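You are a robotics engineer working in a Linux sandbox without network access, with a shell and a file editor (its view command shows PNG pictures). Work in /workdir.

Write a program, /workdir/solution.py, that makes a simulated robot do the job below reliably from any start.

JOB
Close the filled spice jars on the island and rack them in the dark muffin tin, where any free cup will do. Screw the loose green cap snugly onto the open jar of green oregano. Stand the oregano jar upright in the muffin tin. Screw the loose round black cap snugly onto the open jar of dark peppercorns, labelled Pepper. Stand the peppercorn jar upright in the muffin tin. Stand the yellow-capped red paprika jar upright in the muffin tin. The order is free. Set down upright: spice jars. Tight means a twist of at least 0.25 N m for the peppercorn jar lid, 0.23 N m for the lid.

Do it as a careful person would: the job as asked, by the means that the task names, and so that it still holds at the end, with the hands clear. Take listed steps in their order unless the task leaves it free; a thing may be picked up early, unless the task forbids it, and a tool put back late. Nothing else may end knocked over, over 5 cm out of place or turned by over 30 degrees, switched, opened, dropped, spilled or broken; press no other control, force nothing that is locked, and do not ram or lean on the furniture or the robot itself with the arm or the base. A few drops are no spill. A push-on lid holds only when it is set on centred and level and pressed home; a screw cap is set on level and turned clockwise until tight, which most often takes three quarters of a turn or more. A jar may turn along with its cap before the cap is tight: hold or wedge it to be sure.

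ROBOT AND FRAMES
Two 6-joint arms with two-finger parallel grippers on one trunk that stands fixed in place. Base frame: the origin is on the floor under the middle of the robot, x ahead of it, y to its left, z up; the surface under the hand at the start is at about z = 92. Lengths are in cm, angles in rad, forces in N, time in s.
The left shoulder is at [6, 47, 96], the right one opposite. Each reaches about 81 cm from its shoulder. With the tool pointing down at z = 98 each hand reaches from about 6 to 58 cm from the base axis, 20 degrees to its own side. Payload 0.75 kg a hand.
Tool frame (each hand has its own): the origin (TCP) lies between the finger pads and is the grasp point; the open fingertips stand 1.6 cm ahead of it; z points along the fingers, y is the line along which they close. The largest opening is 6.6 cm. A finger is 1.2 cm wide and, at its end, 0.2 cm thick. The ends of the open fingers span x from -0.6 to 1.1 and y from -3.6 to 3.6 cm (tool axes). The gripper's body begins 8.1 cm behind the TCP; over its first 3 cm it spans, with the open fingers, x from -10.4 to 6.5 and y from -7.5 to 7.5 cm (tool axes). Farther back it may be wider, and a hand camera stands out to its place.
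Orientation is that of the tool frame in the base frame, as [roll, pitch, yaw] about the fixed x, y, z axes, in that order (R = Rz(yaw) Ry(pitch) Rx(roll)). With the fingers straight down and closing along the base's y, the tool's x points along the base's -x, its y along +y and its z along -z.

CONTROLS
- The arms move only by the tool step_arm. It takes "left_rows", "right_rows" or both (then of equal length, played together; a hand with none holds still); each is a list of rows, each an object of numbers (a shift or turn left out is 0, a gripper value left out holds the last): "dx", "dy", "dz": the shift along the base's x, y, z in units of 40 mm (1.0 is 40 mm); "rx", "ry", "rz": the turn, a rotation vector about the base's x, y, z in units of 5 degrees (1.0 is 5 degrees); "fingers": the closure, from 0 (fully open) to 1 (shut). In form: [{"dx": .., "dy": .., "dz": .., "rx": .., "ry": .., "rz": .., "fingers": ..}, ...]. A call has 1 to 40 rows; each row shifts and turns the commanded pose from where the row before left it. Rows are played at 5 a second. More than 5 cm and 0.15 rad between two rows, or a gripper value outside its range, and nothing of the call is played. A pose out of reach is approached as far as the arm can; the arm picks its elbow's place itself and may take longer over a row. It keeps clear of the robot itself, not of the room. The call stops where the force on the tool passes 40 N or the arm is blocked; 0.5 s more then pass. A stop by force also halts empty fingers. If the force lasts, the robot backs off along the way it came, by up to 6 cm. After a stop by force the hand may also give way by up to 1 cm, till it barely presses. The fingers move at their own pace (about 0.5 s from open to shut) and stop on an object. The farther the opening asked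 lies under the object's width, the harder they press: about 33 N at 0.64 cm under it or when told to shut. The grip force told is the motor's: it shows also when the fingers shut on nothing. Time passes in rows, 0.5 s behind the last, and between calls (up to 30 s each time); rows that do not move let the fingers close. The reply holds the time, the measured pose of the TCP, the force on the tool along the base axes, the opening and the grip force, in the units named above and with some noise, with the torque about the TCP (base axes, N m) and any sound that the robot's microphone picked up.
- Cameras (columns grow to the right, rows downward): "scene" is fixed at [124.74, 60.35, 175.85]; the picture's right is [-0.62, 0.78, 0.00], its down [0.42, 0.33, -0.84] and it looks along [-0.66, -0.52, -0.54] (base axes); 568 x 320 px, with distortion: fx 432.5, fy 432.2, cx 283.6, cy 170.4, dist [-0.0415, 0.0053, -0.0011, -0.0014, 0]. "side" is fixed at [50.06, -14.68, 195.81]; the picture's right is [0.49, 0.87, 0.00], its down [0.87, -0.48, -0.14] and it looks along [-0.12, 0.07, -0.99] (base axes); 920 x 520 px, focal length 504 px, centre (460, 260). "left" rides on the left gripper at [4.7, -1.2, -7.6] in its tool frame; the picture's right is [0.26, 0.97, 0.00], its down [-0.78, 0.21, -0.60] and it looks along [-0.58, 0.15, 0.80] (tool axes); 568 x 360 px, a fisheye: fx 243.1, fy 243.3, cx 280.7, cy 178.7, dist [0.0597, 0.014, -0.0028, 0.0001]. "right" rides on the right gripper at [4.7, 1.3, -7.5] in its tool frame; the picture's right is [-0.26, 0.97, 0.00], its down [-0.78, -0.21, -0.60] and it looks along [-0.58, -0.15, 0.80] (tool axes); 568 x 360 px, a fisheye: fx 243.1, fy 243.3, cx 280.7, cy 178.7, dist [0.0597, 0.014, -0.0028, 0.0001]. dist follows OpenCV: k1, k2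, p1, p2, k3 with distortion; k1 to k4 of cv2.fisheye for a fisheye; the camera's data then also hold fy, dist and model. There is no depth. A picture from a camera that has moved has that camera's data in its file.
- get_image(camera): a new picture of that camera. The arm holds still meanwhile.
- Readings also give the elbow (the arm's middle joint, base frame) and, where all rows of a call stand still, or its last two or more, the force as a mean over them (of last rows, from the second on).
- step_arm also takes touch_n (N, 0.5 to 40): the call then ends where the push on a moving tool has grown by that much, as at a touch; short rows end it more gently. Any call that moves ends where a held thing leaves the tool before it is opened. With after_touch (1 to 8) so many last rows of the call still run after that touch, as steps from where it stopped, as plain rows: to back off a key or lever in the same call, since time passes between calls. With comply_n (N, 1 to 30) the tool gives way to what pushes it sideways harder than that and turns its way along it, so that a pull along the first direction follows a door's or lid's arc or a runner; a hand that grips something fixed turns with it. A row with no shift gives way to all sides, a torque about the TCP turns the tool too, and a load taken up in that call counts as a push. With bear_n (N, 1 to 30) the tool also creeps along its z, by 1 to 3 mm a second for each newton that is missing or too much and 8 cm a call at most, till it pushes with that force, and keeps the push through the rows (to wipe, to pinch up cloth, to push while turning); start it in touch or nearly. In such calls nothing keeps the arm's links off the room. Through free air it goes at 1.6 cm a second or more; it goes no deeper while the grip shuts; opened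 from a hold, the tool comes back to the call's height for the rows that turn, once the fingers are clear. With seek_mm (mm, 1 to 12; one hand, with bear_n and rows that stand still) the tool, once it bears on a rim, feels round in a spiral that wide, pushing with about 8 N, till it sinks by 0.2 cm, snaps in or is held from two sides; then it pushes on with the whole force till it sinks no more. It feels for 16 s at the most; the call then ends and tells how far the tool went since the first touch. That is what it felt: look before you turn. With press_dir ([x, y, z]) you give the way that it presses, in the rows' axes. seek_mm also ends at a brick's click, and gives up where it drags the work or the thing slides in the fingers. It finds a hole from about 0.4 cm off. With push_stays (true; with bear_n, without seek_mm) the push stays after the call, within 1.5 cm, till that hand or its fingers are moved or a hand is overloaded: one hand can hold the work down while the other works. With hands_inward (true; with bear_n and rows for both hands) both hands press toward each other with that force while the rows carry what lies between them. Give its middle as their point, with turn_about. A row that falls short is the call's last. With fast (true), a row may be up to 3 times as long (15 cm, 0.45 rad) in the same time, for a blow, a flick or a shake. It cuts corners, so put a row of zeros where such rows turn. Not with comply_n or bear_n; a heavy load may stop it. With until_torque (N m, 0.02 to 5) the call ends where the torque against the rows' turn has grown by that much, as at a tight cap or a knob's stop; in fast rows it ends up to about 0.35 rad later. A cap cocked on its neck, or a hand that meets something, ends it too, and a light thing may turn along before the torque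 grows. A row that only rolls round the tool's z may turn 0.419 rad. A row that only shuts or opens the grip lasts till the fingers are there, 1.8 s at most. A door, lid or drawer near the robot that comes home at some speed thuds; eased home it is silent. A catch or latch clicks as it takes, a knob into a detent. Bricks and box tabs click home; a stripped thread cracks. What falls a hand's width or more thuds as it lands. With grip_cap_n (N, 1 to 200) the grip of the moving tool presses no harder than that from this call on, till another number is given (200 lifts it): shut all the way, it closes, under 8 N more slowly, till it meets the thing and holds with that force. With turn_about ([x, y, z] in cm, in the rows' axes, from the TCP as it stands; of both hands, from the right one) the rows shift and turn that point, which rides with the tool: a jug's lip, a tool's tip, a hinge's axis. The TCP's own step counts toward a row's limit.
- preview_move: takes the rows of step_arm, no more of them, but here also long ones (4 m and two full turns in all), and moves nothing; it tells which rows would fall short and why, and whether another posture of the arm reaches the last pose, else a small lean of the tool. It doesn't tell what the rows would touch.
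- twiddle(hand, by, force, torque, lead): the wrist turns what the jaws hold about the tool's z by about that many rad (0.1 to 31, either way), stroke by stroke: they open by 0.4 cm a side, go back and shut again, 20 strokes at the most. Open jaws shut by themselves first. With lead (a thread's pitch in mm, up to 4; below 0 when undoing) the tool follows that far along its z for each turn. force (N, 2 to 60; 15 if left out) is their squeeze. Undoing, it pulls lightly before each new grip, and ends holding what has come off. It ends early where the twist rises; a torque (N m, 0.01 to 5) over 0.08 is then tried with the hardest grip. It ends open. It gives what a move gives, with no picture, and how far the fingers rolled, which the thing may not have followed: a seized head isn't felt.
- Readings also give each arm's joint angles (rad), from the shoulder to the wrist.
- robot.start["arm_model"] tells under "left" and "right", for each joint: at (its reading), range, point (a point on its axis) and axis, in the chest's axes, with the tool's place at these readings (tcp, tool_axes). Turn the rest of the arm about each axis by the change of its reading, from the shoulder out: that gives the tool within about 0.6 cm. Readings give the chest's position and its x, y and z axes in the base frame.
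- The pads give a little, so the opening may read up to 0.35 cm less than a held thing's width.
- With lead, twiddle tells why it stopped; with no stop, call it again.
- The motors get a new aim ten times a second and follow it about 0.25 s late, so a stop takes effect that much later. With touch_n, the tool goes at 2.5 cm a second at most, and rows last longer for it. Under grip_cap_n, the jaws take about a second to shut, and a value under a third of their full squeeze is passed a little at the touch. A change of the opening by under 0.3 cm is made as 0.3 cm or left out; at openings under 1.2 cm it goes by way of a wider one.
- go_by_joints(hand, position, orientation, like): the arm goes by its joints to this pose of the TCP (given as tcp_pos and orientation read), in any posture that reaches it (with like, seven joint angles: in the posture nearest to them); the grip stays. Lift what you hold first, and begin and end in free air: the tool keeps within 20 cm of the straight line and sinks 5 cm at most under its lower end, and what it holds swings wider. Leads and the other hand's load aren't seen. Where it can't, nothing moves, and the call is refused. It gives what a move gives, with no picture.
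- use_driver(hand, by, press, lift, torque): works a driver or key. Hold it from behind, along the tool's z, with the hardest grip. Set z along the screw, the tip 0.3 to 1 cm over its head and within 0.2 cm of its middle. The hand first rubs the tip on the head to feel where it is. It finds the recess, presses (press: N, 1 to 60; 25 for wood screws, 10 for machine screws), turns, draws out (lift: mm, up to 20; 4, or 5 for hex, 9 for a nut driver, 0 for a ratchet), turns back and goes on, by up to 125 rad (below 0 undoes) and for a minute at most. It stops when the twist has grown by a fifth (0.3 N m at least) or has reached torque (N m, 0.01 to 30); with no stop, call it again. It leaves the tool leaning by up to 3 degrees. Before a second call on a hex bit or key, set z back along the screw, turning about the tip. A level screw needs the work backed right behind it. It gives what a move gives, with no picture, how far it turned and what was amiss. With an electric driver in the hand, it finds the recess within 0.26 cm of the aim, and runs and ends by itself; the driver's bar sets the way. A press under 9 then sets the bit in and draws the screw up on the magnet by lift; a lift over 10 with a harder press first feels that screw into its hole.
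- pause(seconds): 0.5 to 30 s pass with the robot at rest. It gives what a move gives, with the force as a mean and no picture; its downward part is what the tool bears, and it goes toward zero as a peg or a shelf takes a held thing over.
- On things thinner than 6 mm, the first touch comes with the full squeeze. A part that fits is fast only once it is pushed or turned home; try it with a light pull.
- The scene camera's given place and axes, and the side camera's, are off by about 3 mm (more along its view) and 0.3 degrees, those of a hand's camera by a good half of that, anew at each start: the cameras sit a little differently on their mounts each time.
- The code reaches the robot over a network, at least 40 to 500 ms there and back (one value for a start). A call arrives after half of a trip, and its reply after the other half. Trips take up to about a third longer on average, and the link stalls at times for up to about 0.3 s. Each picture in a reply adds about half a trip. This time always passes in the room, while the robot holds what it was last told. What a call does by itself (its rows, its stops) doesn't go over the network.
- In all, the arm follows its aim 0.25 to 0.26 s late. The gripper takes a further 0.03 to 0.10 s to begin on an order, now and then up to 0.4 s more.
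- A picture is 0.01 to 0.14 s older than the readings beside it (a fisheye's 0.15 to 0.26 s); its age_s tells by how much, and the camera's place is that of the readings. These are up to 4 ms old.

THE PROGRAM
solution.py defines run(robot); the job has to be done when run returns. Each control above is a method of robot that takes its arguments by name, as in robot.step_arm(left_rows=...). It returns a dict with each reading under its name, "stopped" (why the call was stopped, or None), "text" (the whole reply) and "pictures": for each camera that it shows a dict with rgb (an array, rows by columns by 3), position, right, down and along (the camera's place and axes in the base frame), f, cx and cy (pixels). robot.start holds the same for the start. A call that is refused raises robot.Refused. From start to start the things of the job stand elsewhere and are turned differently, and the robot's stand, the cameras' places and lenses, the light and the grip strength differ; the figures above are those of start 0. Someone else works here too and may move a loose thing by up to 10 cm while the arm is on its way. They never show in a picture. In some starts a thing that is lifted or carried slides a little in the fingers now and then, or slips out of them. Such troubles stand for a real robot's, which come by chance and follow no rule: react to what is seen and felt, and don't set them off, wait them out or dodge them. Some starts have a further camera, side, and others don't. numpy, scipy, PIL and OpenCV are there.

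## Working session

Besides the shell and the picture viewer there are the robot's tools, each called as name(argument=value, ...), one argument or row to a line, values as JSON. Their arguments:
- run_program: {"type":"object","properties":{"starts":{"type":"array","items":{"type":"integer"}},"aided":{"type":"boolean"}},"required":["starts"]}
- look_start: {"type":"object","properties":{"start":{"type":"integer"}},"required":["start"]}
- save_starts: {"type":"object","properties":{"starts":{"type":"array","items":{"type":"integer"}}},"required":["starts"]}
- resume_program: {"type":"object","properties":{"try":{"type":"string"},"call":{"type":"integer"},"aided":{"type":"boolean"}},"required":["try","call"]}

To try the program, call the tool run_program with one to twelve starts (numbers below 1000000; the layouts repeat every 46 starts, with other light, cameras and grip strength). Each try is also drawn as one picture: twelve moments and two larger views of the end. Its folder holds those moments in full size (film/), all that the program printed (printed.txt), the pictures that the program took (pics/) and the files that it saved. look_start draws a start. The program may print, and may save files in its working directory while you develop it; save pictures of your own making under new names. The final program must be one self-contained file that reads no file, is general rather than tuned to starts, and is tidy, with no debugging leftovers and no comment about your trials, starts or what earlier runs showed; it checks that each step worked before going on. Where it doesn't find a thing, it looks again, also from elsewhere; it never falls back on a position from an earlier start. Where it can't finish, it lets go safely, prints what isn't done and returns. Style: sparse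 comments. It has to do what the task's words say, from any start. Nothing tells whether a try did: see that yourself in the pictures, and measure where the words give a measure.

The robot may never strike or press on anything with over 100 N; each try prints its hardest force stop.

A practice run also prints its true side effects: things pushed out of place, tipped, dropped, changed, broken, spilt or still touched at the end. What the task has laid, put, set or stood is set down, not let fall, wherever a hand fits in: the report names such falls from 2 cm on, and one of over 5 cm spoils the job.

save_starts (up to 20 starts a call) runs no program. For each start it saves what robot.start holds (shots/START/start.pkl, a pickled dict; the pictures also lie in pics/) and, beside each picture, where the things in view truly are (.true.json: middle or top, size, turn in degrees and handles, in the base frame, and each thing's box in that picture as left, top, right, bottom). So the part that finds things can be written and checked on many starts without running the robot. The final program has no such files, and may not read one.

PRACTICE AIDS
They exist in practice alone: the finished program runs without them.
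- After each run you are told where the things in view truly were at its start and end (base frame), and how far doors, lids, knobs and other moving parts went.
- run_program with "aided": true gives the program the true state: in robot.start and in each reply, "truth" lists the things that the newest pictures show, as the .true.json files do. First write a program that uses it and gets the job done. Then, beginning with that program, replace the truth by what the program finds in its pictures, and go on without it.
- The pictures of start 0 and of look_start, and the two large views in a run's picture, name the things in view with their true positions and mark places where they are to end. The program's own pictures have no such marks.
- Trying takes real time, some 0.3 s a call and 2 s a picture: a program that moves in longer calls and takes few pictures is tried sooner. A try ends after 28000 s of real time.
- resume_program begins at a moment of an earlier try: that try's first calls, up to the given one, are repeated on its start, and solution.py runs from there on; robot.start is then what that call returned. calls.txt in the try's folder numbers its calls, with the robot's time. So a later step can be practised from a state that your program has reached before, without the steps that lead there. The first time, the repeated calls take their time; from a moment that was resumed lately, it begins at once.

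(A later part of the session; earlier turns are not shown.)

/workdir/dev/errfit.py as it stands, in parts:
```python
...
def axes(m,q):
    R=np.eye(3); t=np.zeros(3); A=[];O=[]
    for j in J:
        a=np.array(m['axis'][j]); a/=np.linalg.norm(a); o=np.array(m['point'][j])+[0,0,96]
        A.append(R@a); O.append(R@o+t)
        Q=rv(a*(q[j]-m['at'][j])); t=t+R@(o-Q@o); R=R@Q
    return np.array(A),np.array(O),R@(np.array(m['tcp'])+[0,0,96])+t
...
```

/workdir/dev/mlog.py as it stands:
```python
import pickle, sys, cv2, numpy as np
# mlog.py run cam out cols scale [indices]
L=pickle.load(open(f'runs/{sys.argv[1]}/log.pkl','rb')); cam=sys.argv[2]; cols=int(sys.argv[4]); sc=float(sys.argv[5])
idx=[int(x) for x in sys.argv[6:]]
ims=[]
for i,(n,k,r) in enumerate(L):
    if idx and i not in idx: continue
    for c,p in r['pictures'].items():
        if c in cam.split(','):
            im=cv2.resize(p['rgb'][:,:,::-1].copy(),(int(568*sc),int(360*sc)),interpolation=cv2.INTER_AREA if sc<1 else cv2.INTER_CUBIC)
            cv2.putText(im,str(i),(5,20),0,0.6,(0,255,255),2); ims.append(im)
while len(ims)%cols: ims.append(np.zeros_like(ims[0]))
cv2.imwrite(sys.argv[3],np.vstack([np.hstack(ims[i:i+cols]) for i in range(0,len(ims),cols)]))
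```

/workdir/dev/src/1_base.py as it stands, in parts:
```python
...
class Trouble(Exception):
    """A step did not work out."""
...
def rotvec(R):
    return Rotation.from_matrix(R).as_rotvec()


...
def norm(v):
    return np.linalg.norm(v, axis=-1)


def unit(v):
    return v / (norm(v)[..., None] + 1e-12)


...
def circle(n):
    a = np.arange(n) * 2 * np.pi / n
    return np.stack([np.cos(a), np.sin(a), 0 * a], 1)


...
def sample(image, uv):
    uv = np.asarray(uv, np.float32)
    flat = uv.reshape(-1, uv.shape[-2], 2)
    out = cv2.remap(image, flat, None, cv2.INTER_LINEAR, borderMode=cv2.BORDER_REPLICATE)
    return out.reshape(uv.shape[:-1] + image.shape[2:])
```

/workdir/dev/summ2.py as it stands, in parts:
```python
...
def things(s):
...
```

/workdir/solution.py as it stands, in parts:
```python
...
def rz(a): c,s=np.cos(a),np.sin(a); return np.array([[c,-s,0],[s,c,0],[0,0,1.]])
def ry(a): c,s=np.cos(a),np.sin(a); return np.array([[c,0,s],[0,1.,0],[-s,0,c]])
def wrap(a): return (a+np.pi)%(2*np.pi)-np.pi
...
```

View /tmp/m1.png

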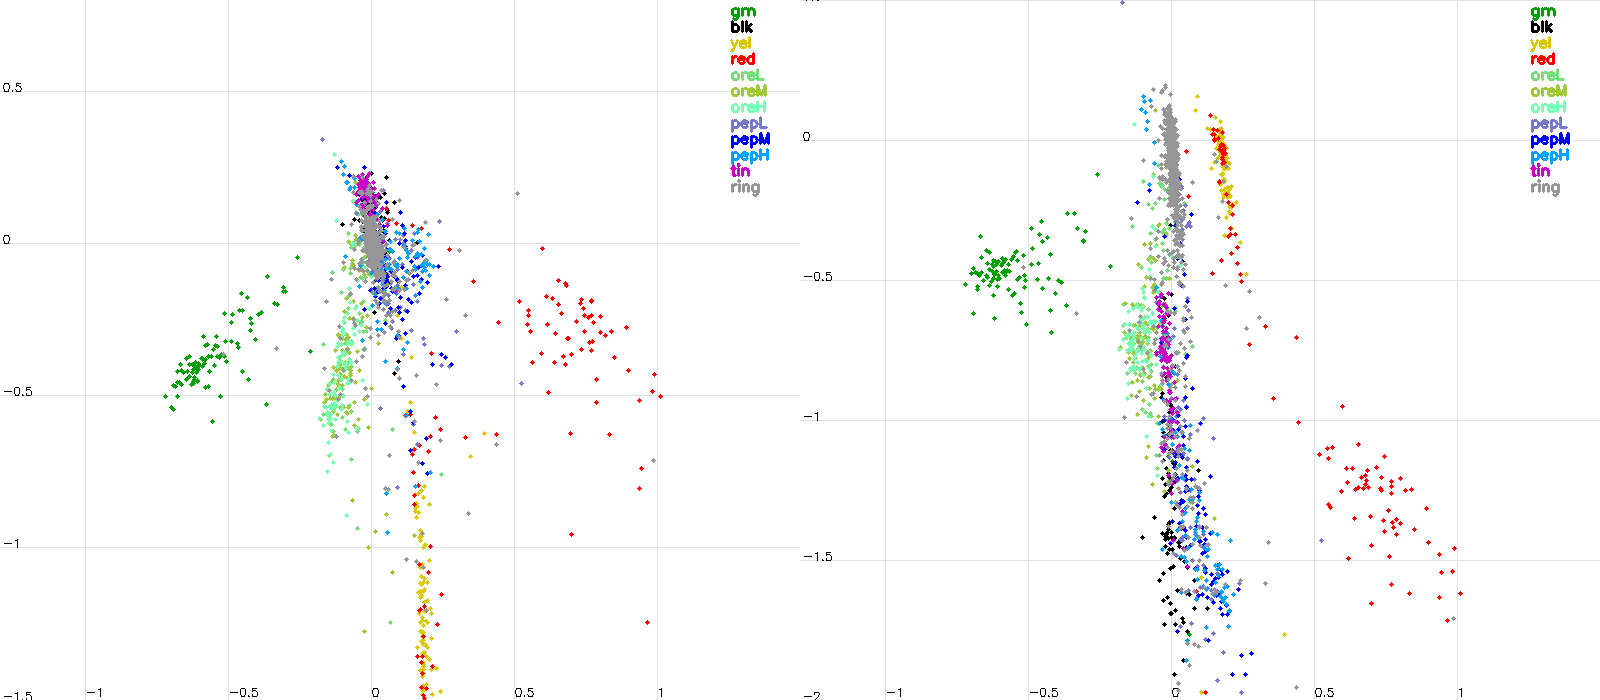

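```bash
cd /workdir; cat > dev/src/2_arm.py <<'E'
# ---------------------------------------------------------------- arms

# Joints: waist, shoulder, elbow, forearm roll, wrist pitch, tool roll.
JOINT_LOW = np.array([-3.0, -1.75, 0.55, -3.0, -1.75, -2.95])
JOINT_HIGH = np.array([3.0, 1.17, 2.95, 3.0, 2.15, 2.95])
PLAY = np.array([.002, .016, .006, .002, .004, .002])  # lag of a joint behind its aim, from friction
STIFFNESS = np.array([150, 130, 330, np.inf, 70, np.inf])  # N m per rad


class Link:
    """The robot's calls, with the newest readings."""

    def __init__(self, robot):
        self.robot = robot
        self.last = robot.start

    def call(self, name, **args):
        try:
            reply = getattr(self.robot, name)(**args)
        except self.robot.Refused as why:
            raise Trouble(f"{name} was refused: {why}")
        if "left_tcp_pos" in reply:
            self.last = reply
        return reply


class Arm:
    def __init__(self, link, name):
        self.link, self.name = link, name
        model = link.last["arm_model"][name]
        points = np.array(model["point"])
        upper = points[3] - points[1]
        self.shoulder = points[1] + link.last["chest position"]
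        self.lengths = norm(np.array([upper, points[5] - points[3], model["tcp"] - points[5]]))
        self.bend = np.arccos(upper[2] / self.lengths[0]) - model["at"][1]
        g = np.sign(model["axis"][0][2])
        self.signs = np.array([g, 1, 1, g, 1, g])
        self.side = np.sign(self.shoulder[1])
        self.zero = np.zeros(6)  # true minus read joint angles
        self.mount = np.zeros(6)  # turn and shift of the camera on its mount
        self.play = np.zeros(6)
        self.load = None

    def read(self, what):
        return np.array(self.link.last[f"{self.name}_{what}"], float)

    def force(self):
        return self.read("mean force" if f"{self.name}_mean force" in self.link.last else "ft_force")

    def joints(self):
        return self.read("joint angles")[[0, 1, 3, 4, 5, 6]] * self.signs + self.zero

    def chain(self, q):
        """Elbow, wrist, TCP and tool axes."""
        waist = rz(q[0])
        elbow = self.shoulder + waist @ ry(q[1] + self.bend)[:, 2] * self.lengths[0]
        fore = waist @ ry(q[1] + q[2])
        wrist = elbow + fore[:, 2] * self.lengths[1]
        R = fore @ rz(q[3]) @ ry(q[4]) @ rz(q[5])
        return elbow, wrist, wrist + R[:, 2] * self.lengths[2], R

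    def pose(self, q=None):
        return self.chain(self.joints() if q is None else q)[2:]

    def solve(self, p, R):
        """Joint angles for a pose, with the forearm rolled least."""
        a, b, c = self.lengths
        w = p - R[:, 2] * c - self.shoulder
        d = np.clip(norm(w), 1, a + b - .01)
        q0 = np.arctan2(w[1], w[0])
        q1 = np.arccos(w[2] / norm(w)) - np.arccos((a * a + d * d - b * b) / (2 * a * d)) - self.bend
        q2 = np.arccos((d * d - a * a - b * b) / (2 * a * b)) + self.bend
        M = (rz(q0) @ ry(q1 + q2)).T @ R
        q3 = np.arctan(M[1, 2] * M[0, 2] / (M[0, 2] ** 2 + 1e-6))
        M = rz(-q3) @ M
        return np.array([q0, q1, q2, q3, np.arctan2(M[0, 2], M[2, 2]), np.arctan2(M[1, 0], M[1, 1])])

    @staticmethod
    def allows(q):
        return bool(np.all(q > JOINT_LOW) and np.all(q < JOINT_HIGH))

    def heading(self, p):
        return np.arctan2(p[1] - self.shoulder[1], p[0] - self.shoulder[0])

    def reach(self, p):
        return norm(np.asarray(p)[..., :2] - self.shoulder[:2])

    def polar(self, heading, radius, z):
        return at(self.shoulder[:2] + radius * np.array([np.cos(heading), np.sin(heading)]), z)

    def slack(self):
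        """How far the motors' aim lies from the joints, judged by the torque they spend."""
        q = self.joints()
        elbow, wrist, _, _ = self.chain(q)
        F, across = self.force() / 100, rz(q[0])[:, 1]
        about_shoulder = np.cross(wrist - self.shoulder, F)
        pitch_axis = (rz(q[0]) @ ry(q[1] + q[2]) @ rz(q[3]))[:, 1]
        torque = np.array([about_shoulder[2], about_shoulder @ across - .35, np.cross(wrist - elbow, F) @ across,
                           0, self.read("moment") @ pitch_axis, 0])
        return np.where(np.isfinite(STIFFNESS), np.clip(-torque / STIFFNESS, -PLAY, PLAY), self.play)

    def send(self, rows, **options):
        for i in range(0, len(rows), 40):
            reply = self.link.call("step_arm", **{f"{self.name}_rows": rows[i:i + 40]}, **options)
            if reply["stopped"]:
                return reply["stopped"]
        return None

    def row(self, q0, q1):
        (a, A), (b, B) = self.pose(q0 - self.zero), self.pose(q1 - self.zero)
        values = [*(b - a) / 4, *rotvec(B @ A.T) / (5 * DEG)]
        return dict(zip(("dx", "dy", "dz", "rx", "ry", "rz"), map(float, values)))

    def follow(self, path, **options):
        """Plays joint waypoints, leading each joint by its play."""
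        self.play = self.slack()
        q, rows = path[0], []
        for ahead in path[1:]:
            before = q + self.play
            self.play = np.clip(self.play + np.where(abs(ahead - q) > .0015, np.sign(ahead - q), 0), -PLAY, PLAY)
            q = ahead
            rows.append(self.row(before, q + self.play))
        return self.send(rows, **options)

    def line(self, start, end, step=2.0):
        (a, A), (b, B) = start, end
        turn = rotvec(B @ A.T)
        n = int(max(1, np.ceil(norm(b - a) / step), np.ceil(norm(turn) / .1)))
        return [self.solve(a + (b - a) * t, rot(turn * t) @ A) for t in np.linspace(0, 1, n + 1)]

    def arc(self, q0, q1, step=3.0):
        poses = [self.pose(q) for q in np.linspace(q0, q1, 9)]
        n = 8 * max(max(norm(b - a) / step, norm(rotvec(B @ A.T)) / .115) for (a, A), (b, B) in zip(poses, poses[1:]))
        return list(np.linspace(q0, q1, int(n) + 2))

    def move(self, p, R, step=2.0, **options):
        return self.follow(self.line(self.pose(), (p, R), step), **options)

    def swing(self, q):
        return self.follow(self.arc(self.joints(), q))

    def settle(self, p, R, within=.13, tries=7):
        for _ in range(tries):
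            a, A = self.pose()
            if norm(p - a) < within and norm(rotvec(R @ A.T)) < 4 * within * DEG:
                return
            self.move(p, R)

    def relax(self):
        """Brings the aim back to where the arm is, so that it neither creeps nor presses."""
        q = self.joints()
        self.send([self.row(q + self.slack(), q), {}])
        self.play[:] = 0

    def fingers(self, closure, **options):
        self.send([{"fingers": float(closure)}, {}], **options)
        return float(self.read("opening"))


E
cat > dev/src/3_view.py <<'E'
# ---------------------------------------------------------------- pictures

FINGER_HULLS = (
    np.array([(x, y, 1.65) for x in (-.2, .95) for y in (0, .25)]
             + [(x, y, -4.8) for x in (-1.5, 2.7) for y in (0, 3.2)]),
    np.array([(x, y, z) for x in (-2, 2.7) for y in (0, 3.5) for z in (-4.6, -10)]),
)


class View:
    """One picture with its lens, its place and the parts that the robot hides."""

    def __init__(self, picture, arm=None):
        self.arm = arm
        self.log = np.log(picture["rgb"].astype(np.float32) + 6)
        self.grey = np.ascontiguousarray(self.log.mean(2))
        self.focal = np.array([picture["f"], picture.get("fy", picture["f"])])
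        self.centre = np.array([picture["cx"], picture["cy"]])
        self.fisheye = picture.get("model") == "fisheye"
        self.dist = np.array(picture.get("dist", [0] * 5), float)
        u, _, v = np.linalg.svd(np.column_stack([picture["right"], picture["down"], picture["along"]]))
        self.pos, self.R = np.array(picture["position"], float), u @ v
        self.hidden = np.ones(self.grey.shape, np.uint8)
        self.hidden[3:-3, 3:-3] = 0
        if arm:
            self.read_joints = arm.joints() - arm.zero
            p, R = arm.pose(self.read_joints)
            self.on_tool = (self.pos - p) @ R, R.T @ self.R
            self.pos, self.R = self.placed(arm.zero, arm.mount)
            self.hide_fingers(float(arm.read("opening")))

    def placed(self, zero, mount):
        p, R = self.arm.pose(self.read_joints + zero)
        return p + R @ (self.on_tool[0] + mount[3:]), R @ rot(mount[:3]) @ self.on_tool[1]

    def project(self, points, pos=None, R=None):
        q = (points - (self.pos if pos is None else pos)) @ (self.R if R is None else R)
        x, y, z = np.moveaxis(q, -1, 0)
        k = self.dist
        if self.fisheye:
            r = np.hypot(x, y) + 1e-9
            t = np.arctan2(r, z)
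            s = np.minimum(t * t, 2.5)
            m = t * (1 + s * (k[0] + s * (k[1] + s * (k[2] + s * k[3])))) / r
            u, v = x * m, y * m
        else:
            z = np.maximum(z, 1e-3)
            x, y = np.clip(x / z, -1.5, 1.5), np.clip(y / z, -1.5, 1.5)
            s = x * x + y * y
            m = 1 + s * (k[0] + s * (k[1] + s * k[4]))
            u = x * m + 2 * k[2] * x * y + k[3] * (s + 2 * x * x)
            v = y * m + k[2] * (s + 2 * y * y) + 2 * k[3] * x * y
        return np.stack([u, v], -1) * self.focal + self.centre

    def sees(self, uv):
        h, w = self.hidden.shape
        return self.hidden[np.clip(uv[..., 1] + .5, 0, h - 1).astype(int),
                           np.clip(uv[..., 0] + .5, 0, w - 1).astype(int)] == 0

    def hide(self, corners, margin=3):
        """Masks the convex body with these corners."""
        t = np.linspace(0, 1, 7)[:, None, None, None]
        points = (corners[:, None] * t + corners[None] * (1 - t)).reshape(-1, 3)
        if not self.fisheye:
            points = points[(points - self.pos) @ self.R[:, 2] > 3]
        if len(points):
            hull = cv2.convexHull(self.project(points).astype(np.int32))
            cv2.fillConvexPoly(self.hidden, hull, 1)
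            cv2.polylines(self.hidden, [hull], True, 1, 2 * margin + 1)

    def hide_fingers(self, opening):
        p, R = self.arm.pose()
        for hull, side in itertools.product(FINGER_HULLS, (-1, 1)):
            self.hide(p + ((hull + [0, opening / 2, 0]) * [1, side, 1]) @ R.T, 5)
        rows, columns = np.indices(self.hidden.shape)
        self.hidden[np.hypot(columns - self.centre[0], rows - self.centre[1]) > 1.12 * self.focal[0]] = 1

    def hide_arm(self, arm):
        elbow, wrist, p, R = arm.chain(arm.joints())
        cube = np.array(list(itertools.product((-1, 1), repeat=3)))
        base = arm.shoulder - 8 * UP
        for a, b in ((base, arm.shoulder), (arm.shoulder, elbow), (elbow, wrist), (wrist, p - 10 * R[:, 2])):
            self.hide(np.vstack([a + 4.5 * cube, b + 4.5 * cube]), 1)
        wide = float(arm.read("opening")) / 2
        self.hide(p + np.vstack([cube * [1, wide + .5, 0] + [0, 0, 1.6], cube * [2.7, 7.6, 2.7] - [0, 0, 7.8]]) @ R.T, 1)
        self.hide(p + (cube * [9, 2.4, 3.4] - [2.5, 0, 11]) @ R.T, 1)

    def outline(self, points, tangents, outward, pos=None, R=None):
        """Pixels of edge points and the edges' outward normals in the picture."""
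        uv = self.project(points, pos, R)
        along = unit(self.project(points + .02 * tangents, pos, R) - uv)
        normal = along[..., ::-1] * [1, -1]
        flip = np.sign(((self.project(points + .02 * outward, pos, R) - uv) * normal).sum(-1))
        return uv, normal * flip[..., None]

    def find_edges(self, image, uv, normal, reach, least):
        """Nearest strong rise of the image along each normal: its pixel, and whether there is one."""
        t = np.arange(-reach - 1, reach + 1.01, .25)
        profile = sample(image, uv[:, None] + t[:, None] * normal[:, None])
        rise, t = profile[:, 4:] - profile[:, :-4], t[2:-2]
        k = (rise * np.exp(-.35 * (t / reach) ** 2)).argmax(1)
        found = uv + t[k][:, None] * normal
        return found, (rise[np.arange(len(k)), k] > least) & (k > 0) & (k < len(t) - 1) & self.sees(found)


def slopes(image, blur, scale):
    """Gradient of a picture, saturated so that weak and strong edges count alike."""
    smooth = cv2.GaussianBlur(image, (0, 0), blur)
    g = np.dstack([cv2.Sobel(smooth, cv2.CV_32F, 1, 0), cv2.Sobel(smooth, cv2.CV_32F, 0, 1)]) / 8
    return (g / (norm(g)[..., None] + scale)).astype(np.float32)


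class Grid:
    """Cells on a level plane; rows run along x, columns along y."""

    def __init__(self, low, high, cell):
        self.low, self.cell = np.array(low, float), cell
        self.xy = np.stack(np.meshgrid(*[np.arange(a, b, cell) for a, b in zip(low, high)], indexing="ij"), -1)

    def plane(self, z):
        return np.dstack([self.xy, np.full(self.xy.shape[:2], z)])

    def best(self, score):
        k = np.unravel_index(score.argmax(), score.shape)
        return self.xy[k], float(score[k])

    def lookup(self, values, points):
        k = np.round((points[..., :2] - self.low) / self.cell).astype(int)
        return values[np.clip(k[..., 0], 0, values.shape[0] - 1), np.clip(k[..., 1], 0, values.shape[1] - 1)]


E
cat > dev/src/4_tin.py <<'E'
# ---------------------------------------------------------------- the tin

TIN_HALF = np.array([17.5, 13.25])
TIN_TOP = TABLE + 3.3
CUP_FLOOR = TABLE + .25
CUP_RADIUS = 3.5
CUPS = np.array([(8.02 * i, 8.32 * j, 0) for i in (-1.5, -.5, .5, 1.5) for j in (-1, 0, 1)])


@dataclass
class Tin:
    x: float
    y: float
    yaw: float

    @property
    def xy(self):
        return np.array([self.x, self.y])

    def place(self, local):
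        return local @ rz(self.yaw).T + [self.x, self.y, TIN_TOP]

    def edges(self):
        """Points on the cups' rims and the outline, their tangents, and normals towards the lighter side."""
        points, normals = [(CUPS[:, None] + CUP_RADIUS * circle(24)).reshape(-1, 3)], [np.tile(circle(24), (12, 1))]
        for out in circle(4):
            side = np.cross(UP, out)
            half = abs(side[:2]) @ TIN_HALF - 3.3
            points.append(out * (abs(out[:2]) @ TIN_HALF) + np.linspace(-half, half, 22)[:, None] * side)
            normals.append(np.tile(out, (22, 1)))
        normals = np.vstack(normals) @ rz(self.yaw).T
        return self.place(np.vstack(points)), np.cross(UP, normals), normals

    def distance(self, points):
        """Level distance from the outline, negative within."""
        d = abs((points[..., :2] - self.xy) @ rz(self.yaw)[:2, :2]) - TIN_HALF
        return norm(np.maximum(d, 0)) + np.minimum(d.max(-1), 0)

    def corners(self):
        return self.place(np.array(list(itertools.product(*[(-h, h) for h in TIN_HALF], (-3.3, 0)))))


def search_tin(views, low=(20, -85), high=(115, 85), blur=1.2):
    """Best match of the tin's edges in the views, with its score from 0 to 1."""
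    grid = Grid(low, high, .5)
    total, count = 0, 0
    for view in views:
        uv = view.project(grid.plane(TIN_TOP))
        seen = cv2.erode(view.sees(uv).astype(np.uint8), np.ones((3, 3)))[..., None]
        total = total + slopes(sample(view.grey, uv), blur, .02)[..., ::-1] * seen
        count = count + seen
    field = (total / np.maximum(count, 1)).astype(np.float32)
    best = None, -1
    for yaw in np.arange(0, 180, 2) * DEG:
        points, _, normals = Tin(0, 0, yaw).edges()
        kernel = np.zeros((91, 91, 2), np.float32)
        np.add.at(kernel, tuple(np.round(points[:, :2] / grid.cell + 45).astype(int).T), normals[:, :2] / len(points))
        xy, score = grid.best(sum(cv2.filter2D(field[..., k], -1, kernel[..., k], borderType=cv2.BORDER_CONSTANT)
                                  for k in (0, 1)))
        if score > best[1]:
            best = Tin(*xy, yaw), score
    return best


def match_tin(view, tin):
    """Edge pixels of the tin in a hand view whose place is known to some degrees only."""
    points, tangents, outward = tin.edges()
    field = slopes(view.grey, 1.8, .015) * (view.hidden == 0)[..., None]
    normal = view.outline(points, tangents, outward)[1]
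    steps, best = np.arange(-9, 9.1, .75) * DEG, (-1, None)
    for roll in np.arange(-7.5, 7.6, 1.5) * DEG:
        turns = view.R @ rot([(a, b, roll) for a in steps for b in steps])
        scores = (sample(field, view.project(points[None], R=turns)) * normal).sum((1, 2))
        best = max(best, (scores.max(), turns[scores.argmax()]), key=lambda pair: pair[0])
    pos, R = view.pos, best[1]
    image = cv2.GaussianBlur(view.grey, (0, 0), .7)
    for reach in (6, 5, 4, 3, 2, 2):
        uv, normal = view.outline(points, tangents, outward, pos, R)
        found, good = view.find_edges(image, uv, normal, reach, .025)
        if good.sum() < 50:
            return None

        def misfit(x):
            gap = view.project(points[good], pos + x[3:], rot(x[:3]) @ R) - found[good]
            return np.r_[(gap * normal[good]).sum(1), .15 * (pos + x[3:] - view.pos)]

        fit = least_squares(misfit, np.zeros(6), loss="cauchy", f_scale=.4)
        pos, R = pos + fit.x[3:], rot(fit.x[:3]) @ R
    if np.median(abs(fit.fun)) > .35 or good.sum() < .6 * view.sees(uv).sum():
        return None
    return good, found[good], normal[good]


def calibrate(arms, matches, tin):
    """Fits the joints' zeros, the cameras' mounts and the tin's place to the tin's edges in the hand views."""
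    spread = np.r_[np.array([1, .7, .7, 2.5, 2.5, 2.5, .2, .2, .2]) * DEG, .15, .15, .2]

    def misfit(x):
        points = Tin(tin.x + x[0], tin.y + x[1], tin.yaw + x[2] * DEG).edges()[0]
        errors = dict(zip(arms, x[3:].reshape(-1, 12) * spread))
        gaps = []
        for view, (good, found, normal) in matches:
            gap = view.project(points[good], *view.placed(errors[view.arm][:6], errors[view.arm][6:])) - found
            gaps.append((gap * normal).sum(1))
        return np.concatenate(gaps)

    x = np.zeros(3 + 12 * len(arms))
    for scale in (5, 1, .4):
        def cost(x):
            gap = misfit(x) / scale
            return np.r_[scale * np.sign(gap) * np.sqrt(np.log1p(gap * gap)), 1.5 * x]

        x = least_squares(cost, x, ftol=1e-5).x
    for arm, errors in zip(arms, x[3:].reshape(-1, 12) * spread):
        arm.zero, arm.mount = errors[:6], errors[6:]
    return Tin(tin.x + x[0], tin.y + x[1], tin.yaw + x[2] * DEG), float(np.median(abs(misfit(x))))


E
cat > dev/build.sh <<'E'
#!/bin/bash
# build.sh [extra files]: dev build (with logger); build.sh final
cd /workdir
if [ "$1" = final ]; then cat dev/src/[1-9]_*.py > solution.py; else cat dev/src/[1-9]_*.py "$@" dev/logger.py > solution.py; fi
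cat dev/src/[1-9]_*.py > dev/sol.py
python -c "import ast;ast.parse(open('solution.py').read())"
E
chmod +x dev/build.sh
cat > dev/logger.py <<'E'


import pickle as _pk, traceback as _tb, time as _time
np.set_printoptions(precision=2, suppress=True, linewidth=170)
_run = run
class _Log:
    def __init__(s, robot):
        s._r = robot; s.start = robot.start; s.Refused = robot.Refused; s.log = [('start', {}, robot.start)]; s.truth = robot.start.get('truth')
    def __getattr__(s, name):
        def f(**k):
            r = getattr(s._r, name)(**k); s.log.append((name, k, r)); s.truth = r.get('truth') or s.truth
            for l in r['text'].split('\n'):
                if not l.startswith(('left_', 'right_', 'chest', 'clock', 'taken')) and 'joints allow' not in l and l.strip(): print('   #%d' % (len(s.log) - 1), name, l[:200])
            return r
        return f
def run(robot):
    global LOG
    LOG = r = _Log(robot)
    try: _run(r)
    except Exception: _tb.print_exc(); print(_tb.format_exc())
    finally:
        _pk.dump(r.log, open('log.pkl', 'wb')); print('calls', len(r.log), 'pictures', sum(n == 'get_image' for n, _, _ in r.log), 'cpu %.0f' % _time.process_time())
E
cat > /tmp/x.py <<'E'
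def run(robot): pass
E
dev/build.sh /tmp/x.py; cat > dev/t_tin.py <<'E'
import sys,time; sys.path.insert(0,'dev')
from sol import *; import pickle, os; from summ2 import things
for s in sorted(int(x) for x in os.listdir('shots')):
    d=pickle.load(open(f'shots/{s}/start.pkl','rb')); t=things(s)['tin']
    class R_: start=d
    l=Link(R_); arms=[Arm(l,n) for n in ('left','right')]; out=[]
    t0=time.time()
    for c in ('scene','side'):
        if c not in d['pictures']: continue
        v=View(d['pictures'][c]); [v.hide_arm(a) for a in arms]
        tin,sc=search_tin([v]); e=norm(tin.xy-t['centre'][:2]); a=wrap(2*(tin.yaw-t['yaw']*DEG))/2/DEG
        out.append('%s %.2f %.1f %4.1f%s'%(c,sc,e,a,' BAD' if e>1.5 or abs(a)>3 else ''))
    print(s,*out,end=' | ' if s%2==0 else '\n')
print(time.time()-t0)
E
python dev/t_tin.py
```

```text
0 scene 0.73 0.8  1.0 side 0.86 0.3 -1.0 | 1 scene 0.72 0.8 -1.0 side 0.87 0.1 -1.0
2 scene 0.73 0.9  1.0 side 0.51 2.7  1.0 BAD | 3 scene 0.30 6.2 -89.0 BAD side 0.83 0.3  1.0
4 scene 0.75 0.3  0.0 side 0.86 0.2  0.0 | 5 scene 0.72 1.3  0.0 side 0.40 0.1  0.0
6 scene 0.68 1.4  0.0 side 0.79 0.5  0.0 | 7 scene 0.74 0.5  0.0 side 0.80 0.0  0.0
8 scene 0.75 0.3  0.0 side 0.86 0.8  0.0 | 9 scene 0.61 1.9  0.0 BAD side 0.83 0.3  0.0
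10 scene 0.70 0.4  0.0 side 0.87 0.4  0.0 | 11 scene 0.75 0.4  0.0 side 0.66 0.1  0.0
12 scene 0.64 0.9  0.0 side 0.61 0.2  0.0 | 13 scene 0.76 0.4 -1.0 side 0.85 0.4  1.0
14 scene 0.74 0.8  1.0 side 0.85 0.2  1.0 | 15 scene 0.74 0.4  0.0 side 0.84 0.3  0.0
16 scene 0.74 0.1  0.0 side 0.83 0.4  0.0 | 17 scene 0.81 1.0  0.0 side 0.86 0.2  0.0
18 scene 0.70 1.7  1.0 BAD side 0.58 0.7 -1.0 | 19 scene 0.77 0.9  1.0 side 0.86 0.4 -1.0
20 scene 0.42 6.3 -89.0 BAD side 0.86 0.1 -1.0 | 21 scene 0.76 0.5  0.0 side 0.87 0.5  0.0
22 scene 0.29 64.5 -3.0 BAD side 0.87 0.3  1.0 | 23 scene 0.69 0.5  1.0 side 0.65 1.6  1.0 BAD
24 scene 0.75 0.7  1.0 side 0.85 0.4  1.0 | 25 scene 0.72 0.4  1.0 side 0.63 0.9  1.0
26 scene 0.74 0.5  0.0 side 0.65 0.3  0.0 | 27 scene 0.72 1.6  0.0 BAD side 0.85 0.1  0.0
28 scene 0.49 5.7 -90.0 BAD side 0.72 0.5  0.0 | 29 scene 0.83 0.4  0.0 side 0.30 8.8  0.0 BAD
30 scene 0.68 1.0  1.0 side 0.86 0.4  1.0 | 31 scene 0.76 0.7  0.0 side 0.63 0.5  0.0
32 scene 0.74 1.4  0.0 side 0.85 0.3  0.0 | 33 scene 0.74 0.6 -1.0 side 0.46 0.2  1.0
34 scene 0.75 0.5  0.0 side 0.70 0.1  0.0 | 35 scene 0.37 43.6 -2.0 BAD side 0.87 0.3  0.0
36 scene 0.68 0.0  0.0 side 0.87 0.5  0.0 | 37 scene 0.75 0.6  1.0 side 0.87 0.4  1.0
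38 scene 0.69 0.6  0.0 side 0.86 0.1  0.0 | 39 scene 0.74 0.2  0.0 side 0.36 51.5 -84.0 BAD
40 scene 0.80 1.0 -1.0 side 0.85 0.5  1.0 | 41 scene 0.74 0.7  0.0 side 0.42 7.6  0.0 BAD
42 scene 0.61 5.9 -90.0 BAD side 0.83 0.5  0.0 | 43 scene 0.74 0.3 -1.0 side 0.86 0.2 -1.0
44 scene 0.74 0.9  0.0 side 0.86 0.5  0.0 | 45 scene 0.69 0.5  0.0 side 0.84 0.0  0.0
46 scene 0.77 0.4 -1.0 side 0.84 0.7 -1.0 | 47 scene 0.73 0.6 -1.0 side 0.17 31.4 -39.0 BAD
48 scene 0.68 0.7 -1.0 side 0.54 0.9  1.0 | 49 scene 0.35 5.8 -89.0 BAD side 0.84 0.8 -1.0
50 scene 0.74 0.9  0.0 side 0.81 0.2  0.0 | 51 scene 0.76 0.4  0.0 side 0.36 61.0 -16.0 BAD
52 scene 0.64 0.5  0.0 side 0.70 1.1  0.0 | 53 scene 0.75 0.5  0.0 side 0.75 0.5  0.0
1.2429935932159424
```

```bash
cd /workdir; cat > dev/x_survey.py <<'E'
class Job:
    def __init__(self, robot):
        self.link = Link(robot)
        self.arms = [Arm(self.link, name) for name in ("left", "right")]
        self.cameras = [name for name in robot.start["pictures"] if name not in ("left", "right")]

    def go(self, arm, heading, radius, z, pitch, roll=0):
        arm.swing(arm.solve(arm.polar(heading, radius, z), aim(heading, pitch * DEG, roll * DEG)))

    def park(self, arm):
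        self.go(arm, arm.side * 25 * DEG, 25, 116, 90)

    def look(self, arm):
        self.link.call("pause", seconds=.5)
        view = View(self.link.call("get_image", camera=arm.name)["pictures"][arm.name], arm)
        return view

    def overview(self):
        views = [View(self.link.call("get_image", camera=name)["pictures"][name]) for name in self.cameras]
        for view, arm in itertools.product(views, self.arms):
            view.hide_arm(arm)
        return views

    def survey(self):
        for arm in self.arms:
            self.park(arm)
        fixed = self.overview()
        tin, score = search_tin(fixed)
        print(tin, score)
        views = []
        for arm in self.arms:
            heading, far = arm.heading(tin.xy), arm.reach(tin.xy)
            near = np.clip(far - 28, 26, 42)
            for pose in ((near, 116, 90, 80), (near, 116, 90, -80), (np.clip(far - 26, 32, 60), 120, 55), (np.clip(far - 28, 36, 66), 113, 20)):
                self.go(arm, heading, *pose)
                views.append(self.look(arm))
            self.go(arm, heading, 28, 116, 90)
            views.append(self.look(arm))
            self.park(arm)
        matches = [(view, match_tin(view, tin)) for view in views]
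        print([m and int(m[0].sum()) for v, m in matches])
        tin, error = calibrate(self.arms, [m for m in matches if m[1]], tin)
        print(tin, error)
        for arm in self.arms: print(arm.zero / DEG, arm.mount[:3] / DEG, arm.mount[3:])

def run(robot):
    Job(robot).survey()
E
dev/build.sh dev/x_survey.py
```

```text
(no output)
```

run_program(
  starts=[0,3,21,39,31,22],
  aided=true,
)

```text
start 0: the program ran to its end; ended at 68 s after 36 calls; force stops 0; side effects: none; picture: runs/011_start0/film.png
truly, at the start (base frame, cm): spice jar middle [40.9, 16.2, 97.0], turned 44.0 degrees; muffin tin middle [63.3, 3.1, 93.6], turned -97.0 degrees; peppercorn jar middle [38.6, -15.5, 98.1], turned 143.0 degrees; spice jar middle [37.6, -23.7, 97.0], turned 14.0 degrees; lid middle [37.6, -23.7, 101.4], turned 14.0 degrees; lid middle [35.0, 5.0, 92.9], turned -90.0 degrees; peppercorn jar lid middle [35.0, -9.0, 93.1], turned -90.0 degrees; left island drawer middle [46.4, 21.0, 77.6], slid to 0.0 (shut 0.0, open 37.0)
truly, at the end (base frame, cm): spice jar middle [40.9, 16.2, 97.0], turned 44.0 degrees; muffin tin middle [63.3, 3.1, 93.6], turned -97.0 degrees; peppercorn jar middle [38.6, -15.5, 98.1], turned 143.0 degrees; spice jar middle [37.6, -23.7, 97.0], turned 14.0 degrees; grill dial middle [60.7, -51.3, 97.3], turned to 0.0 degrees (shut 0.0, open 230.0); lid middle [37.6, -23.7, 101.4], turned 14.0 degrees
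truly, parts that move: left island drawer slides from 0 (shut) to 370 (open) mm: 0 at the start, 0 to 0 on the way, 0 at the end; grill dial turns from 0 (shut) to 230 (open) degrees: 0 at the start, 0 to 0 on the way, 0 at the end; middle island drawer slides from 0 (shut) to 370 (open) mm: 0 at the start, 0 to 0 on the way, 0 at the end
Tin(x=np.float64(63.5), y=np.float64(3.5), yaw=np.float64(1.4311699866353502)) 0.743410587310791
[201, 71, 348, 200, 336, 69, 190, 336, 178, 334]
Tin(x=np.float64(63.31364103728141), y=np.float64(3.499256679537597), yaw=np.float64(1.4454866177926529)) 0.2188828023802986
[-0.3   0.01 -0.03  1.72  0.33  0.73] [-0.08 -0.07 -0.01] [-0.11  0.1   0.05]
[-0.49 -0.2   0.38  2.05 -0.7   0.14] [ 0.12 -0.14 -0.01] [-0.    0.07 -0.31]
calls 37 pictures 12 cpu 4

start 3: the program ran to its end; ended at 71 s after 36 calls; force stops 0; side effects: none; picture: runs/011_start3/film.png
truly, at the start (base frame, cm): spice jar middle [35.4, 4.3, 97.0], turned -125.0 degrees; muffin tin middle [65.3, 10.7, 93.6], turned 73.0 degrees; peppercorn jar middle [43.2, 4.2, 98.1], turned -97.0 degrees; spice jar middle [34.4, -20.4, 97.0], turned -65.0 degrees; lid middle [34.4, -20.4, 101.4], turned -65.0 degrees; lid middle [35.0, 11.1, 92.9], turned -90.0 degrees; peppercorn jar lid middle [35.0, -2.9, 93.1], turned -90.0 degrees; middle island drawer middle [46.4, -23.0, 77.6], slid to 0.0 (shut 0.0, open 37.0)
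truly, at the end (base frame, cm): spice jar middle [35.4, 4.3, 97.0], turned -125.0 degrees; muffin tin middle [65.3, 10.7, 93.6], turned 73.0 degrees; peppercorn jar middle [43.2, 4.2, 98.1], turned -97.0 degrees; spice jar middle [34.4, -20.4, 97.0], turned -65.0 degrees; lid middle [34.4, -20.4, 101.4], turned -65.0 degrees; grill dial middle [60.7, -41.3, 97.3], turned to 0.0 degrees (shut 0.0, open 230.0)
truly, parts that move: middle island drawer slides from 0 (shut) to 370 (open) mm: 0 at the start, 0 to 0 on the way, 0 at the end; grill dial turns from 0 (shut) to 230 (open) degrees: 0 at the start, 0 to 0 on the way, 0 at the end; left island drawer slides from 0 (shut) to 370 (open) mm: 0 at the start, 0 to 0 on the way, 0 at the end
   #1 step_arm head pan, tilt: [-0.016, 0.908]
   #2 step_arm head pan, tilt: [-0.016, 0.908]
Tin(x=np.float64(65.0), y=np.float64(10.5), yaw=np.float64(1.2915436464758039)) 0.7494469285011292
   #5 step_arm head pan, tilt: [-0.016, 0.908]
   #6 pause head pan, tilt: [-0.016, 0.908]
   #8 step_arm head pan, tilt: [-0.016, 0.908]
   #9 pause head pan, tilt: [-0.016, 0.908]
   #11 step_arm head pan, tilt: [-0.016, 0.908]
   #12 pause head pan, tilt: [-0.016, 0.908]
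   #14 step_arm head pan, tilt: [-0.016, 0.908]
   #15 pause head pan, tilt: [-0.016, 0.908]
   #17 step_arm head pan, tilt: [-0.016, 0.908]
   #18 pause head pan, tilt: [-0.016, 0.908]
   #20 step_arm head pan, tilt: [-0.016, 0.908]
   #21 step_arm head pan, tilt: [-0.016, 0.908]
   #22 pause head pan, tilt: [-0.016, 0.908]
   #24 step_arm head pan, tilt: [-0.016, 0.908]
   #25 pause head pan, tilt: [-0.016, 0.908]
   #27 step_arm head pan, tilt: [-0.016, 0.908]
   #28 pause head pan, tilt: [-0.016, 0.908]
   #30 step_arm head pan, tilt: [-0.016, 0.908]
   #31 pause head pan, tilt: [-0.016, 0.908]
   #33 step_arm head pan, tilt: [-0.016, 0.908]
   #34 pause head pan, tilt: [-0.016, 0.908]
   #36 step_arm head pan, tilt: [-0.016, 0.908]
[214, 68, 334, 248, 337, None, 168, 308, 229, 342]
Tin(x=np.float64(65.07517811368533), y=np.float64(11.114899578340367), yaw=np.float64(1.2860617070168634)) 0.23655584459245957
[-0.83 -0.02  0.17  3.02  0.92  3.02] [-0.14  0.07  0.  ] [-0.07  0.11 -0.19]
[ 0.73  0.53 -0.48 -1.45  1.03 -0.59] [-0.03 -0.05  0.  ] [-0.09 -0.06  0.21]
calls 37 pictures 12 cpu 4

start 21: the program ran to its end; ended at 59 s after 36 calls; force stops 0; side effects: none; picture: runs/011_start21/film.png
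truly, at the start (base frame, cm): spice jar middle [41.1, 60.0, 97.0], turned -17.0 degrees; muffin tin middle [64.5, 42.0, 93.6], turned 176.0 degrees; peppercorn jar middle [39.4, 31.3, 98.1], turned -69.0 degrees; spice jar middle [34.7, 20.9, 97.0], turned -50.0 degrees; lid middle [34.7, 20.9, 101.4], turned -50.0 degrees; peppercorn jar lid middle [35.0, 40.3, 93.1], turned -90.0 degrees; lid middle [35.0, 54.3, 92.9], turned -90.0 degrees; right island drawer middle [46.4, -47.0, 77.6], slid to 0.0 (shut 0.0, open 37.0)
truly, at the end (base frame, cm): spice jar middle [41.1, 60.0, 97.0], turned -17.0 degrees; muffin tin middle [64.5, 42.0, 93.6], turned 176.0 degrees; peppercorn jar middle [39.4, 31.3, 98.1], turned -69.0 degrees; spice jar middle [34.7, 20.9, 97.0], turned -50.0 degrees; lid middle [35.0, 54.3, 92.9], turned -90.0 degrees; peppercorn jar lid middle [35.0, 40.3, 93.1], turned -90.0 degrees; lid middle [34.7, 20.9, 101.4], turned -50.0 degrees
truly, parts that move: right island drawer slides from 0 (shut) to 370 (open) mm: 0 at the start, 0 to 0 on the way, 0 at the end; left island drawer slides from 0 (shut) to 370 (open) mm: 0 at the start, 0 to 0 on the way, 0 at the end; grill dial turns from 0 (shut) to 230 (open) degrees: 0 at the start, 0 to 0 on the way, 0 at the end
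Tin(x=np.float64(64.5), y=np.float64(42.0), yaw=np.float64(3.07177948351002)) 0.7065619230270386
[260, 117, 347, None, 341, None, None, 234, 290, 290]
Tin(x=np.float64(65.00653893419297), y=np.float64(41.81213059179875), yaw=np.float64(3.065479694054326)) 0.3710255029760222
[ 0.44 -0.39 -0.46 -1.38 -1.38  3.63] [0.12 0.07 0.02] [ 0.32 -0.1  -0.24]
[-0.83  2.6   0.31  2.28 -3.88 -0.9 ] [ 0.08 -0.13 -0.  ] [ 0.17 -0.01 -0.53]
calls 37 pictures 12 cpu 5

start 39: the program ran to its end; ended at 64 s after 36 calls; force stops 0; side effects: none; picture: runs/011_start39/film.png
truly, at the start (base frame, cm): spice jar middle [48.6, -19.6, 97.0], turned -117.0 degrees; muffin tin middle [68.3, -15.6, 93.6], turned 86.0 degrees; peppercorn jar middle [50.7, -43.6, 98.1], turned -125.0 degrees; spice jar middle [44.9, -56.9, 97.0], turned -52.0 degrees; lid middle [44.9, -56.9, 101.4], turned -52.0 degrees; peppercorn jar lid middle [35.0, -32.3, 93.1], turned -90.0 degrees; lid middle [35.0, -18.3, 92.9], turned -90.0 degrees; middle island drawer middle [46.4, -53.0, 77.6], slid to 0.0 (shut 0.0, open 37.0); grill dial middle [60.7, -71.3, 97.3], turned to 0.0 degrees (shut 0.0, open 230.0)
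truly, at the end (base frame, cm): spice jar middle [48.6, -19.6, 97.0], turned -117.0 degrees; muffin tin middle [68.3, -15.6, 93.6], turned 86.0 degrees; peppercorn jar middle [50.7, -43.6, 98.1], turned -125.0 degrees; spice jar middle [44.9, -56.9, 97.0], turned -52.0 degrees; lid middle [44.9, -56.9, 101.4], turned -52.0 degrees; peppercorn jar lid middle [35.0, -32.3, 93.1], turned -90.0 degrees; grill dial middle [60.7, -71.3, 97.3], turned to 0.0 degrees (shut 0.0, open 230.0)
truly, parts that move: middle island drawer slides from 0 (shut) to 370 (open) mm: 0 at the start, 0 to 0 on the way, 0 at the end; grill dial turns from 0 (shut) to 230 (open) degrees: 0 at the start, 0 to 0 on the way, 0 at the end; left island drawer slides from 0 (shut) to 370 (open) mm: 0 at the start, 0 to 0 on the way, 0 at the end
Tin(x=np.float64(68.5), y=np.float64(-15.5), yaw=np.float64(1.5009831567151235)) 0.6921248435974121
[116, None, 241, 163, 300, None, 174, 347, 249, 237]
Tin(x=np.float64(68.58356626810507), y=np.float64(-15.38537359704199), yaw=np.float64(1.5050643571261768)) 0.3084154870578413
[ 0.02 -0.05  0.03  0.87  0.62  2.67] [ 0.17 -0.15  0.02] [ 0.01 -0.01 -0.05]
[-1.02 -0.04  0.28  3.51 -0.22 -1.22] [-0.08  0.02  0.02] [ 0.01 -0.03 -0.22]
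calls 37 pictures 12 cpu 4

start 31: the program ran to its end; ended at 72 s after 36 calls; force stops 0; side effects: none; picture: runs/011_start31/film.png
truly, at the start (base frame, cm): spice jar middle [44.3, 34.9, 97.0], turned -104.0 degrees; muffin tin middle [74.0, 20.0, 93.6], turned -90.0 degrees; peppercorn jar middle [55.5, 7.7, 98.1], turned 122.0 degrees; spice jar middle [44.7, -6.8, 97.0], turned -178.0 degrees; lid middle [47.0, 26.0, 92.9], turned -90.0 degrees; peppercorn jar lid middle [47.0, 12.0, 93.1], turned -90.0 degrees; lid middle [44.7, -6.8, 101.4], turned -178.0 degrees; grill dial middle [65.7, -36.3, 97.3], turned to 0.0 degrees (shut 0.0, open 230.0); left island drawer middle [51.4, 36.0, 77.6], slid to 0.0 (shut 0.0, open 37.0)
truly, at the end (base frame, cm): spice jar middle [44.3, 34.9, 97.0], turned -104.0 degrees; muffin tin middle [74.0, 20.0, 93.6], turned -90.0 degrees; peppercorn jar middle [55.5, 7.7, 98.1], turned 122.0 degrees; spice jar middle [44.7, -6.8, 97.0], turned -178.0 degrees; lid middle [47.0, 26.0, 92.9], turned -90.0 degrees
truly, parts that move: grill dial turns from 0 (shut) to 230 (open) degrees: 0 at the start, 0 to 0 on the way, 0 at the end; left island drawer slides from 0 (shut) to 370 (open) mm: 0 at the start, 0 to 0 on the way, 0 at the end; middle island drawer slides from 0 (shut) to 370 (open) mm: 0 at the start, 0 to 0 on the way, 0 at the end
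Tin(x=np.float64(74.0), y=np.float64(19.5), yaw=np.float64(1.5707963267948966)) 0.6995114088058472
[241, 81, 350, None, 358, None, None, 221, 224, None]
Tin(x=np.float64(74.9043594967567), y=np.float64(19.747130765049217), yaw=np.float64(1.5614201117821187)) 0.2244184030650193
[-1.97  0.08 -0.84  4.23 -3.05  8.21] [ 0.03 -0.14  0.06] [ 0.08 -0.09  0.05]
[-0.66  0.35  0.21  0.34  0.89 -0.56] [0.01 0.   0.  ] [-0.01 -0.02 -0.01]
calls 37 pictures 12 cpu 4

start 22: the program ran to its end; ended at 67 s after 36 calls; force stops 0; side effects: none; picture: runs/011_start22/film.png
truly, at the start (base frame, cm): spice jar middle [41.6, 18.9, 97.0], turned 73.0 degrees; muffin tin middle [67.4, 15.3, 93.6], turned -87.0 degrees; peppercorn jar middle [47.4, -1.8, 98.1], turned 172.0 degrees; spice jar middle [43.6, -15.1, 97.0], turned -83.0 degrees; lid middle [40.5, 11.0, 92.9], turned -90.0 degrees; peppercorn jar lid middle [40.5, -3.0, 93.1], turned -90.0 degrees; grill dial middle [60.7, -51.3, 97.3], turned to 0.0 degrees (shut 0.0, open 230.0); lid middle [43.6, -15.1, 101.4], turned -83.0 degrees; left island drawer middle [46.4, 21.0, 77.6], slid to 0.0 (shut 0.0, open 37.0); middle island drawer middle [46.4, -33.0, 77.6], slid to 0.0 (shut 0.0, open 37.0)
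truly, at the end (base frame, cm): spice jar middle [41.6, 18.9, 97.0], turned 73.0 degrees; muffin tin middle [67.4, 15.3, 93.6], turned -87.0 degrees; peppercorn jar middle [47.4, -1.8, 98.1], turned 172.0 degrees; spice jar middle [43.6, -15.1, 97.0], turned -83.0 degrees
truly, parts that move: grill dial turns from 0 (shut) to 230 (open) degrees: 0 at the start, 0 to 0 on the way, 0 at the end; left island drawer slides from 0 (shut) to 370 (open) mm: 0 at the start, 0 to 0 on the way, 0 at the end; middle island drawer slides from 0 (shut) to 370 (open) mm: 0 at the start, 0 to 0 on the way, 0 at the end
Tin(x=np.float64(68.0), y=np.float64(15.0), yaw=np.float64(1.6057029118347832)) 0.7512436509132385
[191, 87, 333, 234, 328, None, None, 302, None, 254]
Tin(x=np.float64(67.32653112452932), y=np.float64(16.02479845838482), yaw=np.float64(1.6348434462767918)) 0.2645905535746787
[-0.92 -0.04  0.25  4.06  0.59 -1.08] [0.22 0.03 0.02] [ 0.06 -0.18 -0.5 ]
[ 1.89  0.26 -0.52 -2.92 -4.82  1.86] [ 0.02 -0.05 -0.01] [ 0.03  0.07 -0.09]
calls 37 pictures 12 cpu 4
```

```bash
cd /workdir; sed -i "s/'clock', 'taken')/'clock', 'taken', 'head')/" dev/logger.py; python dev/mlog.py 011_start31 left,right /tmp/m1.png 4 0.75; python dev/mlog.py 011_start3 scene /tmp/m2.png 4 0.75; python - <<'E'
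import cv2,numpy as np,pickle,os
cv2.imwrite('/tmp/m1.png',np.vstack([cv2.imread('/tmp/m1.png'),cv2.imread('/tmp/m2.png')]))
print([s for s in range(54) if 'head' in pickle.load(open(f'shots/{s}/start.pkl','rb'))['text']])
d=pickle.load(open('shots/3/start.pkl','rb')); print(d.keys(), d['pictures']['scene']['position'])
E
```

```text
[3, 20, 42, 49]
dict_keys(['stopped', 'text', 'clock', 'left_tcp_pos', 'left_orientation', 'left_ft_force', 'left_moment', 'left_opening', 'left_gripper_force', 'left_joint angles', 'left_elbow', 'right_tcp_pos', 'right_orientation', 'right_ft_force', 'right_moment', 'right_opening', 'right_gripper_force', 'right_joint angles', 'right_elbow', 'chest position', 'chest axes', 'head pan, tilt', 'pictures', 'arm_model']) [-1.3200e+01 -1.2000e-01  1.4995e+02]
```

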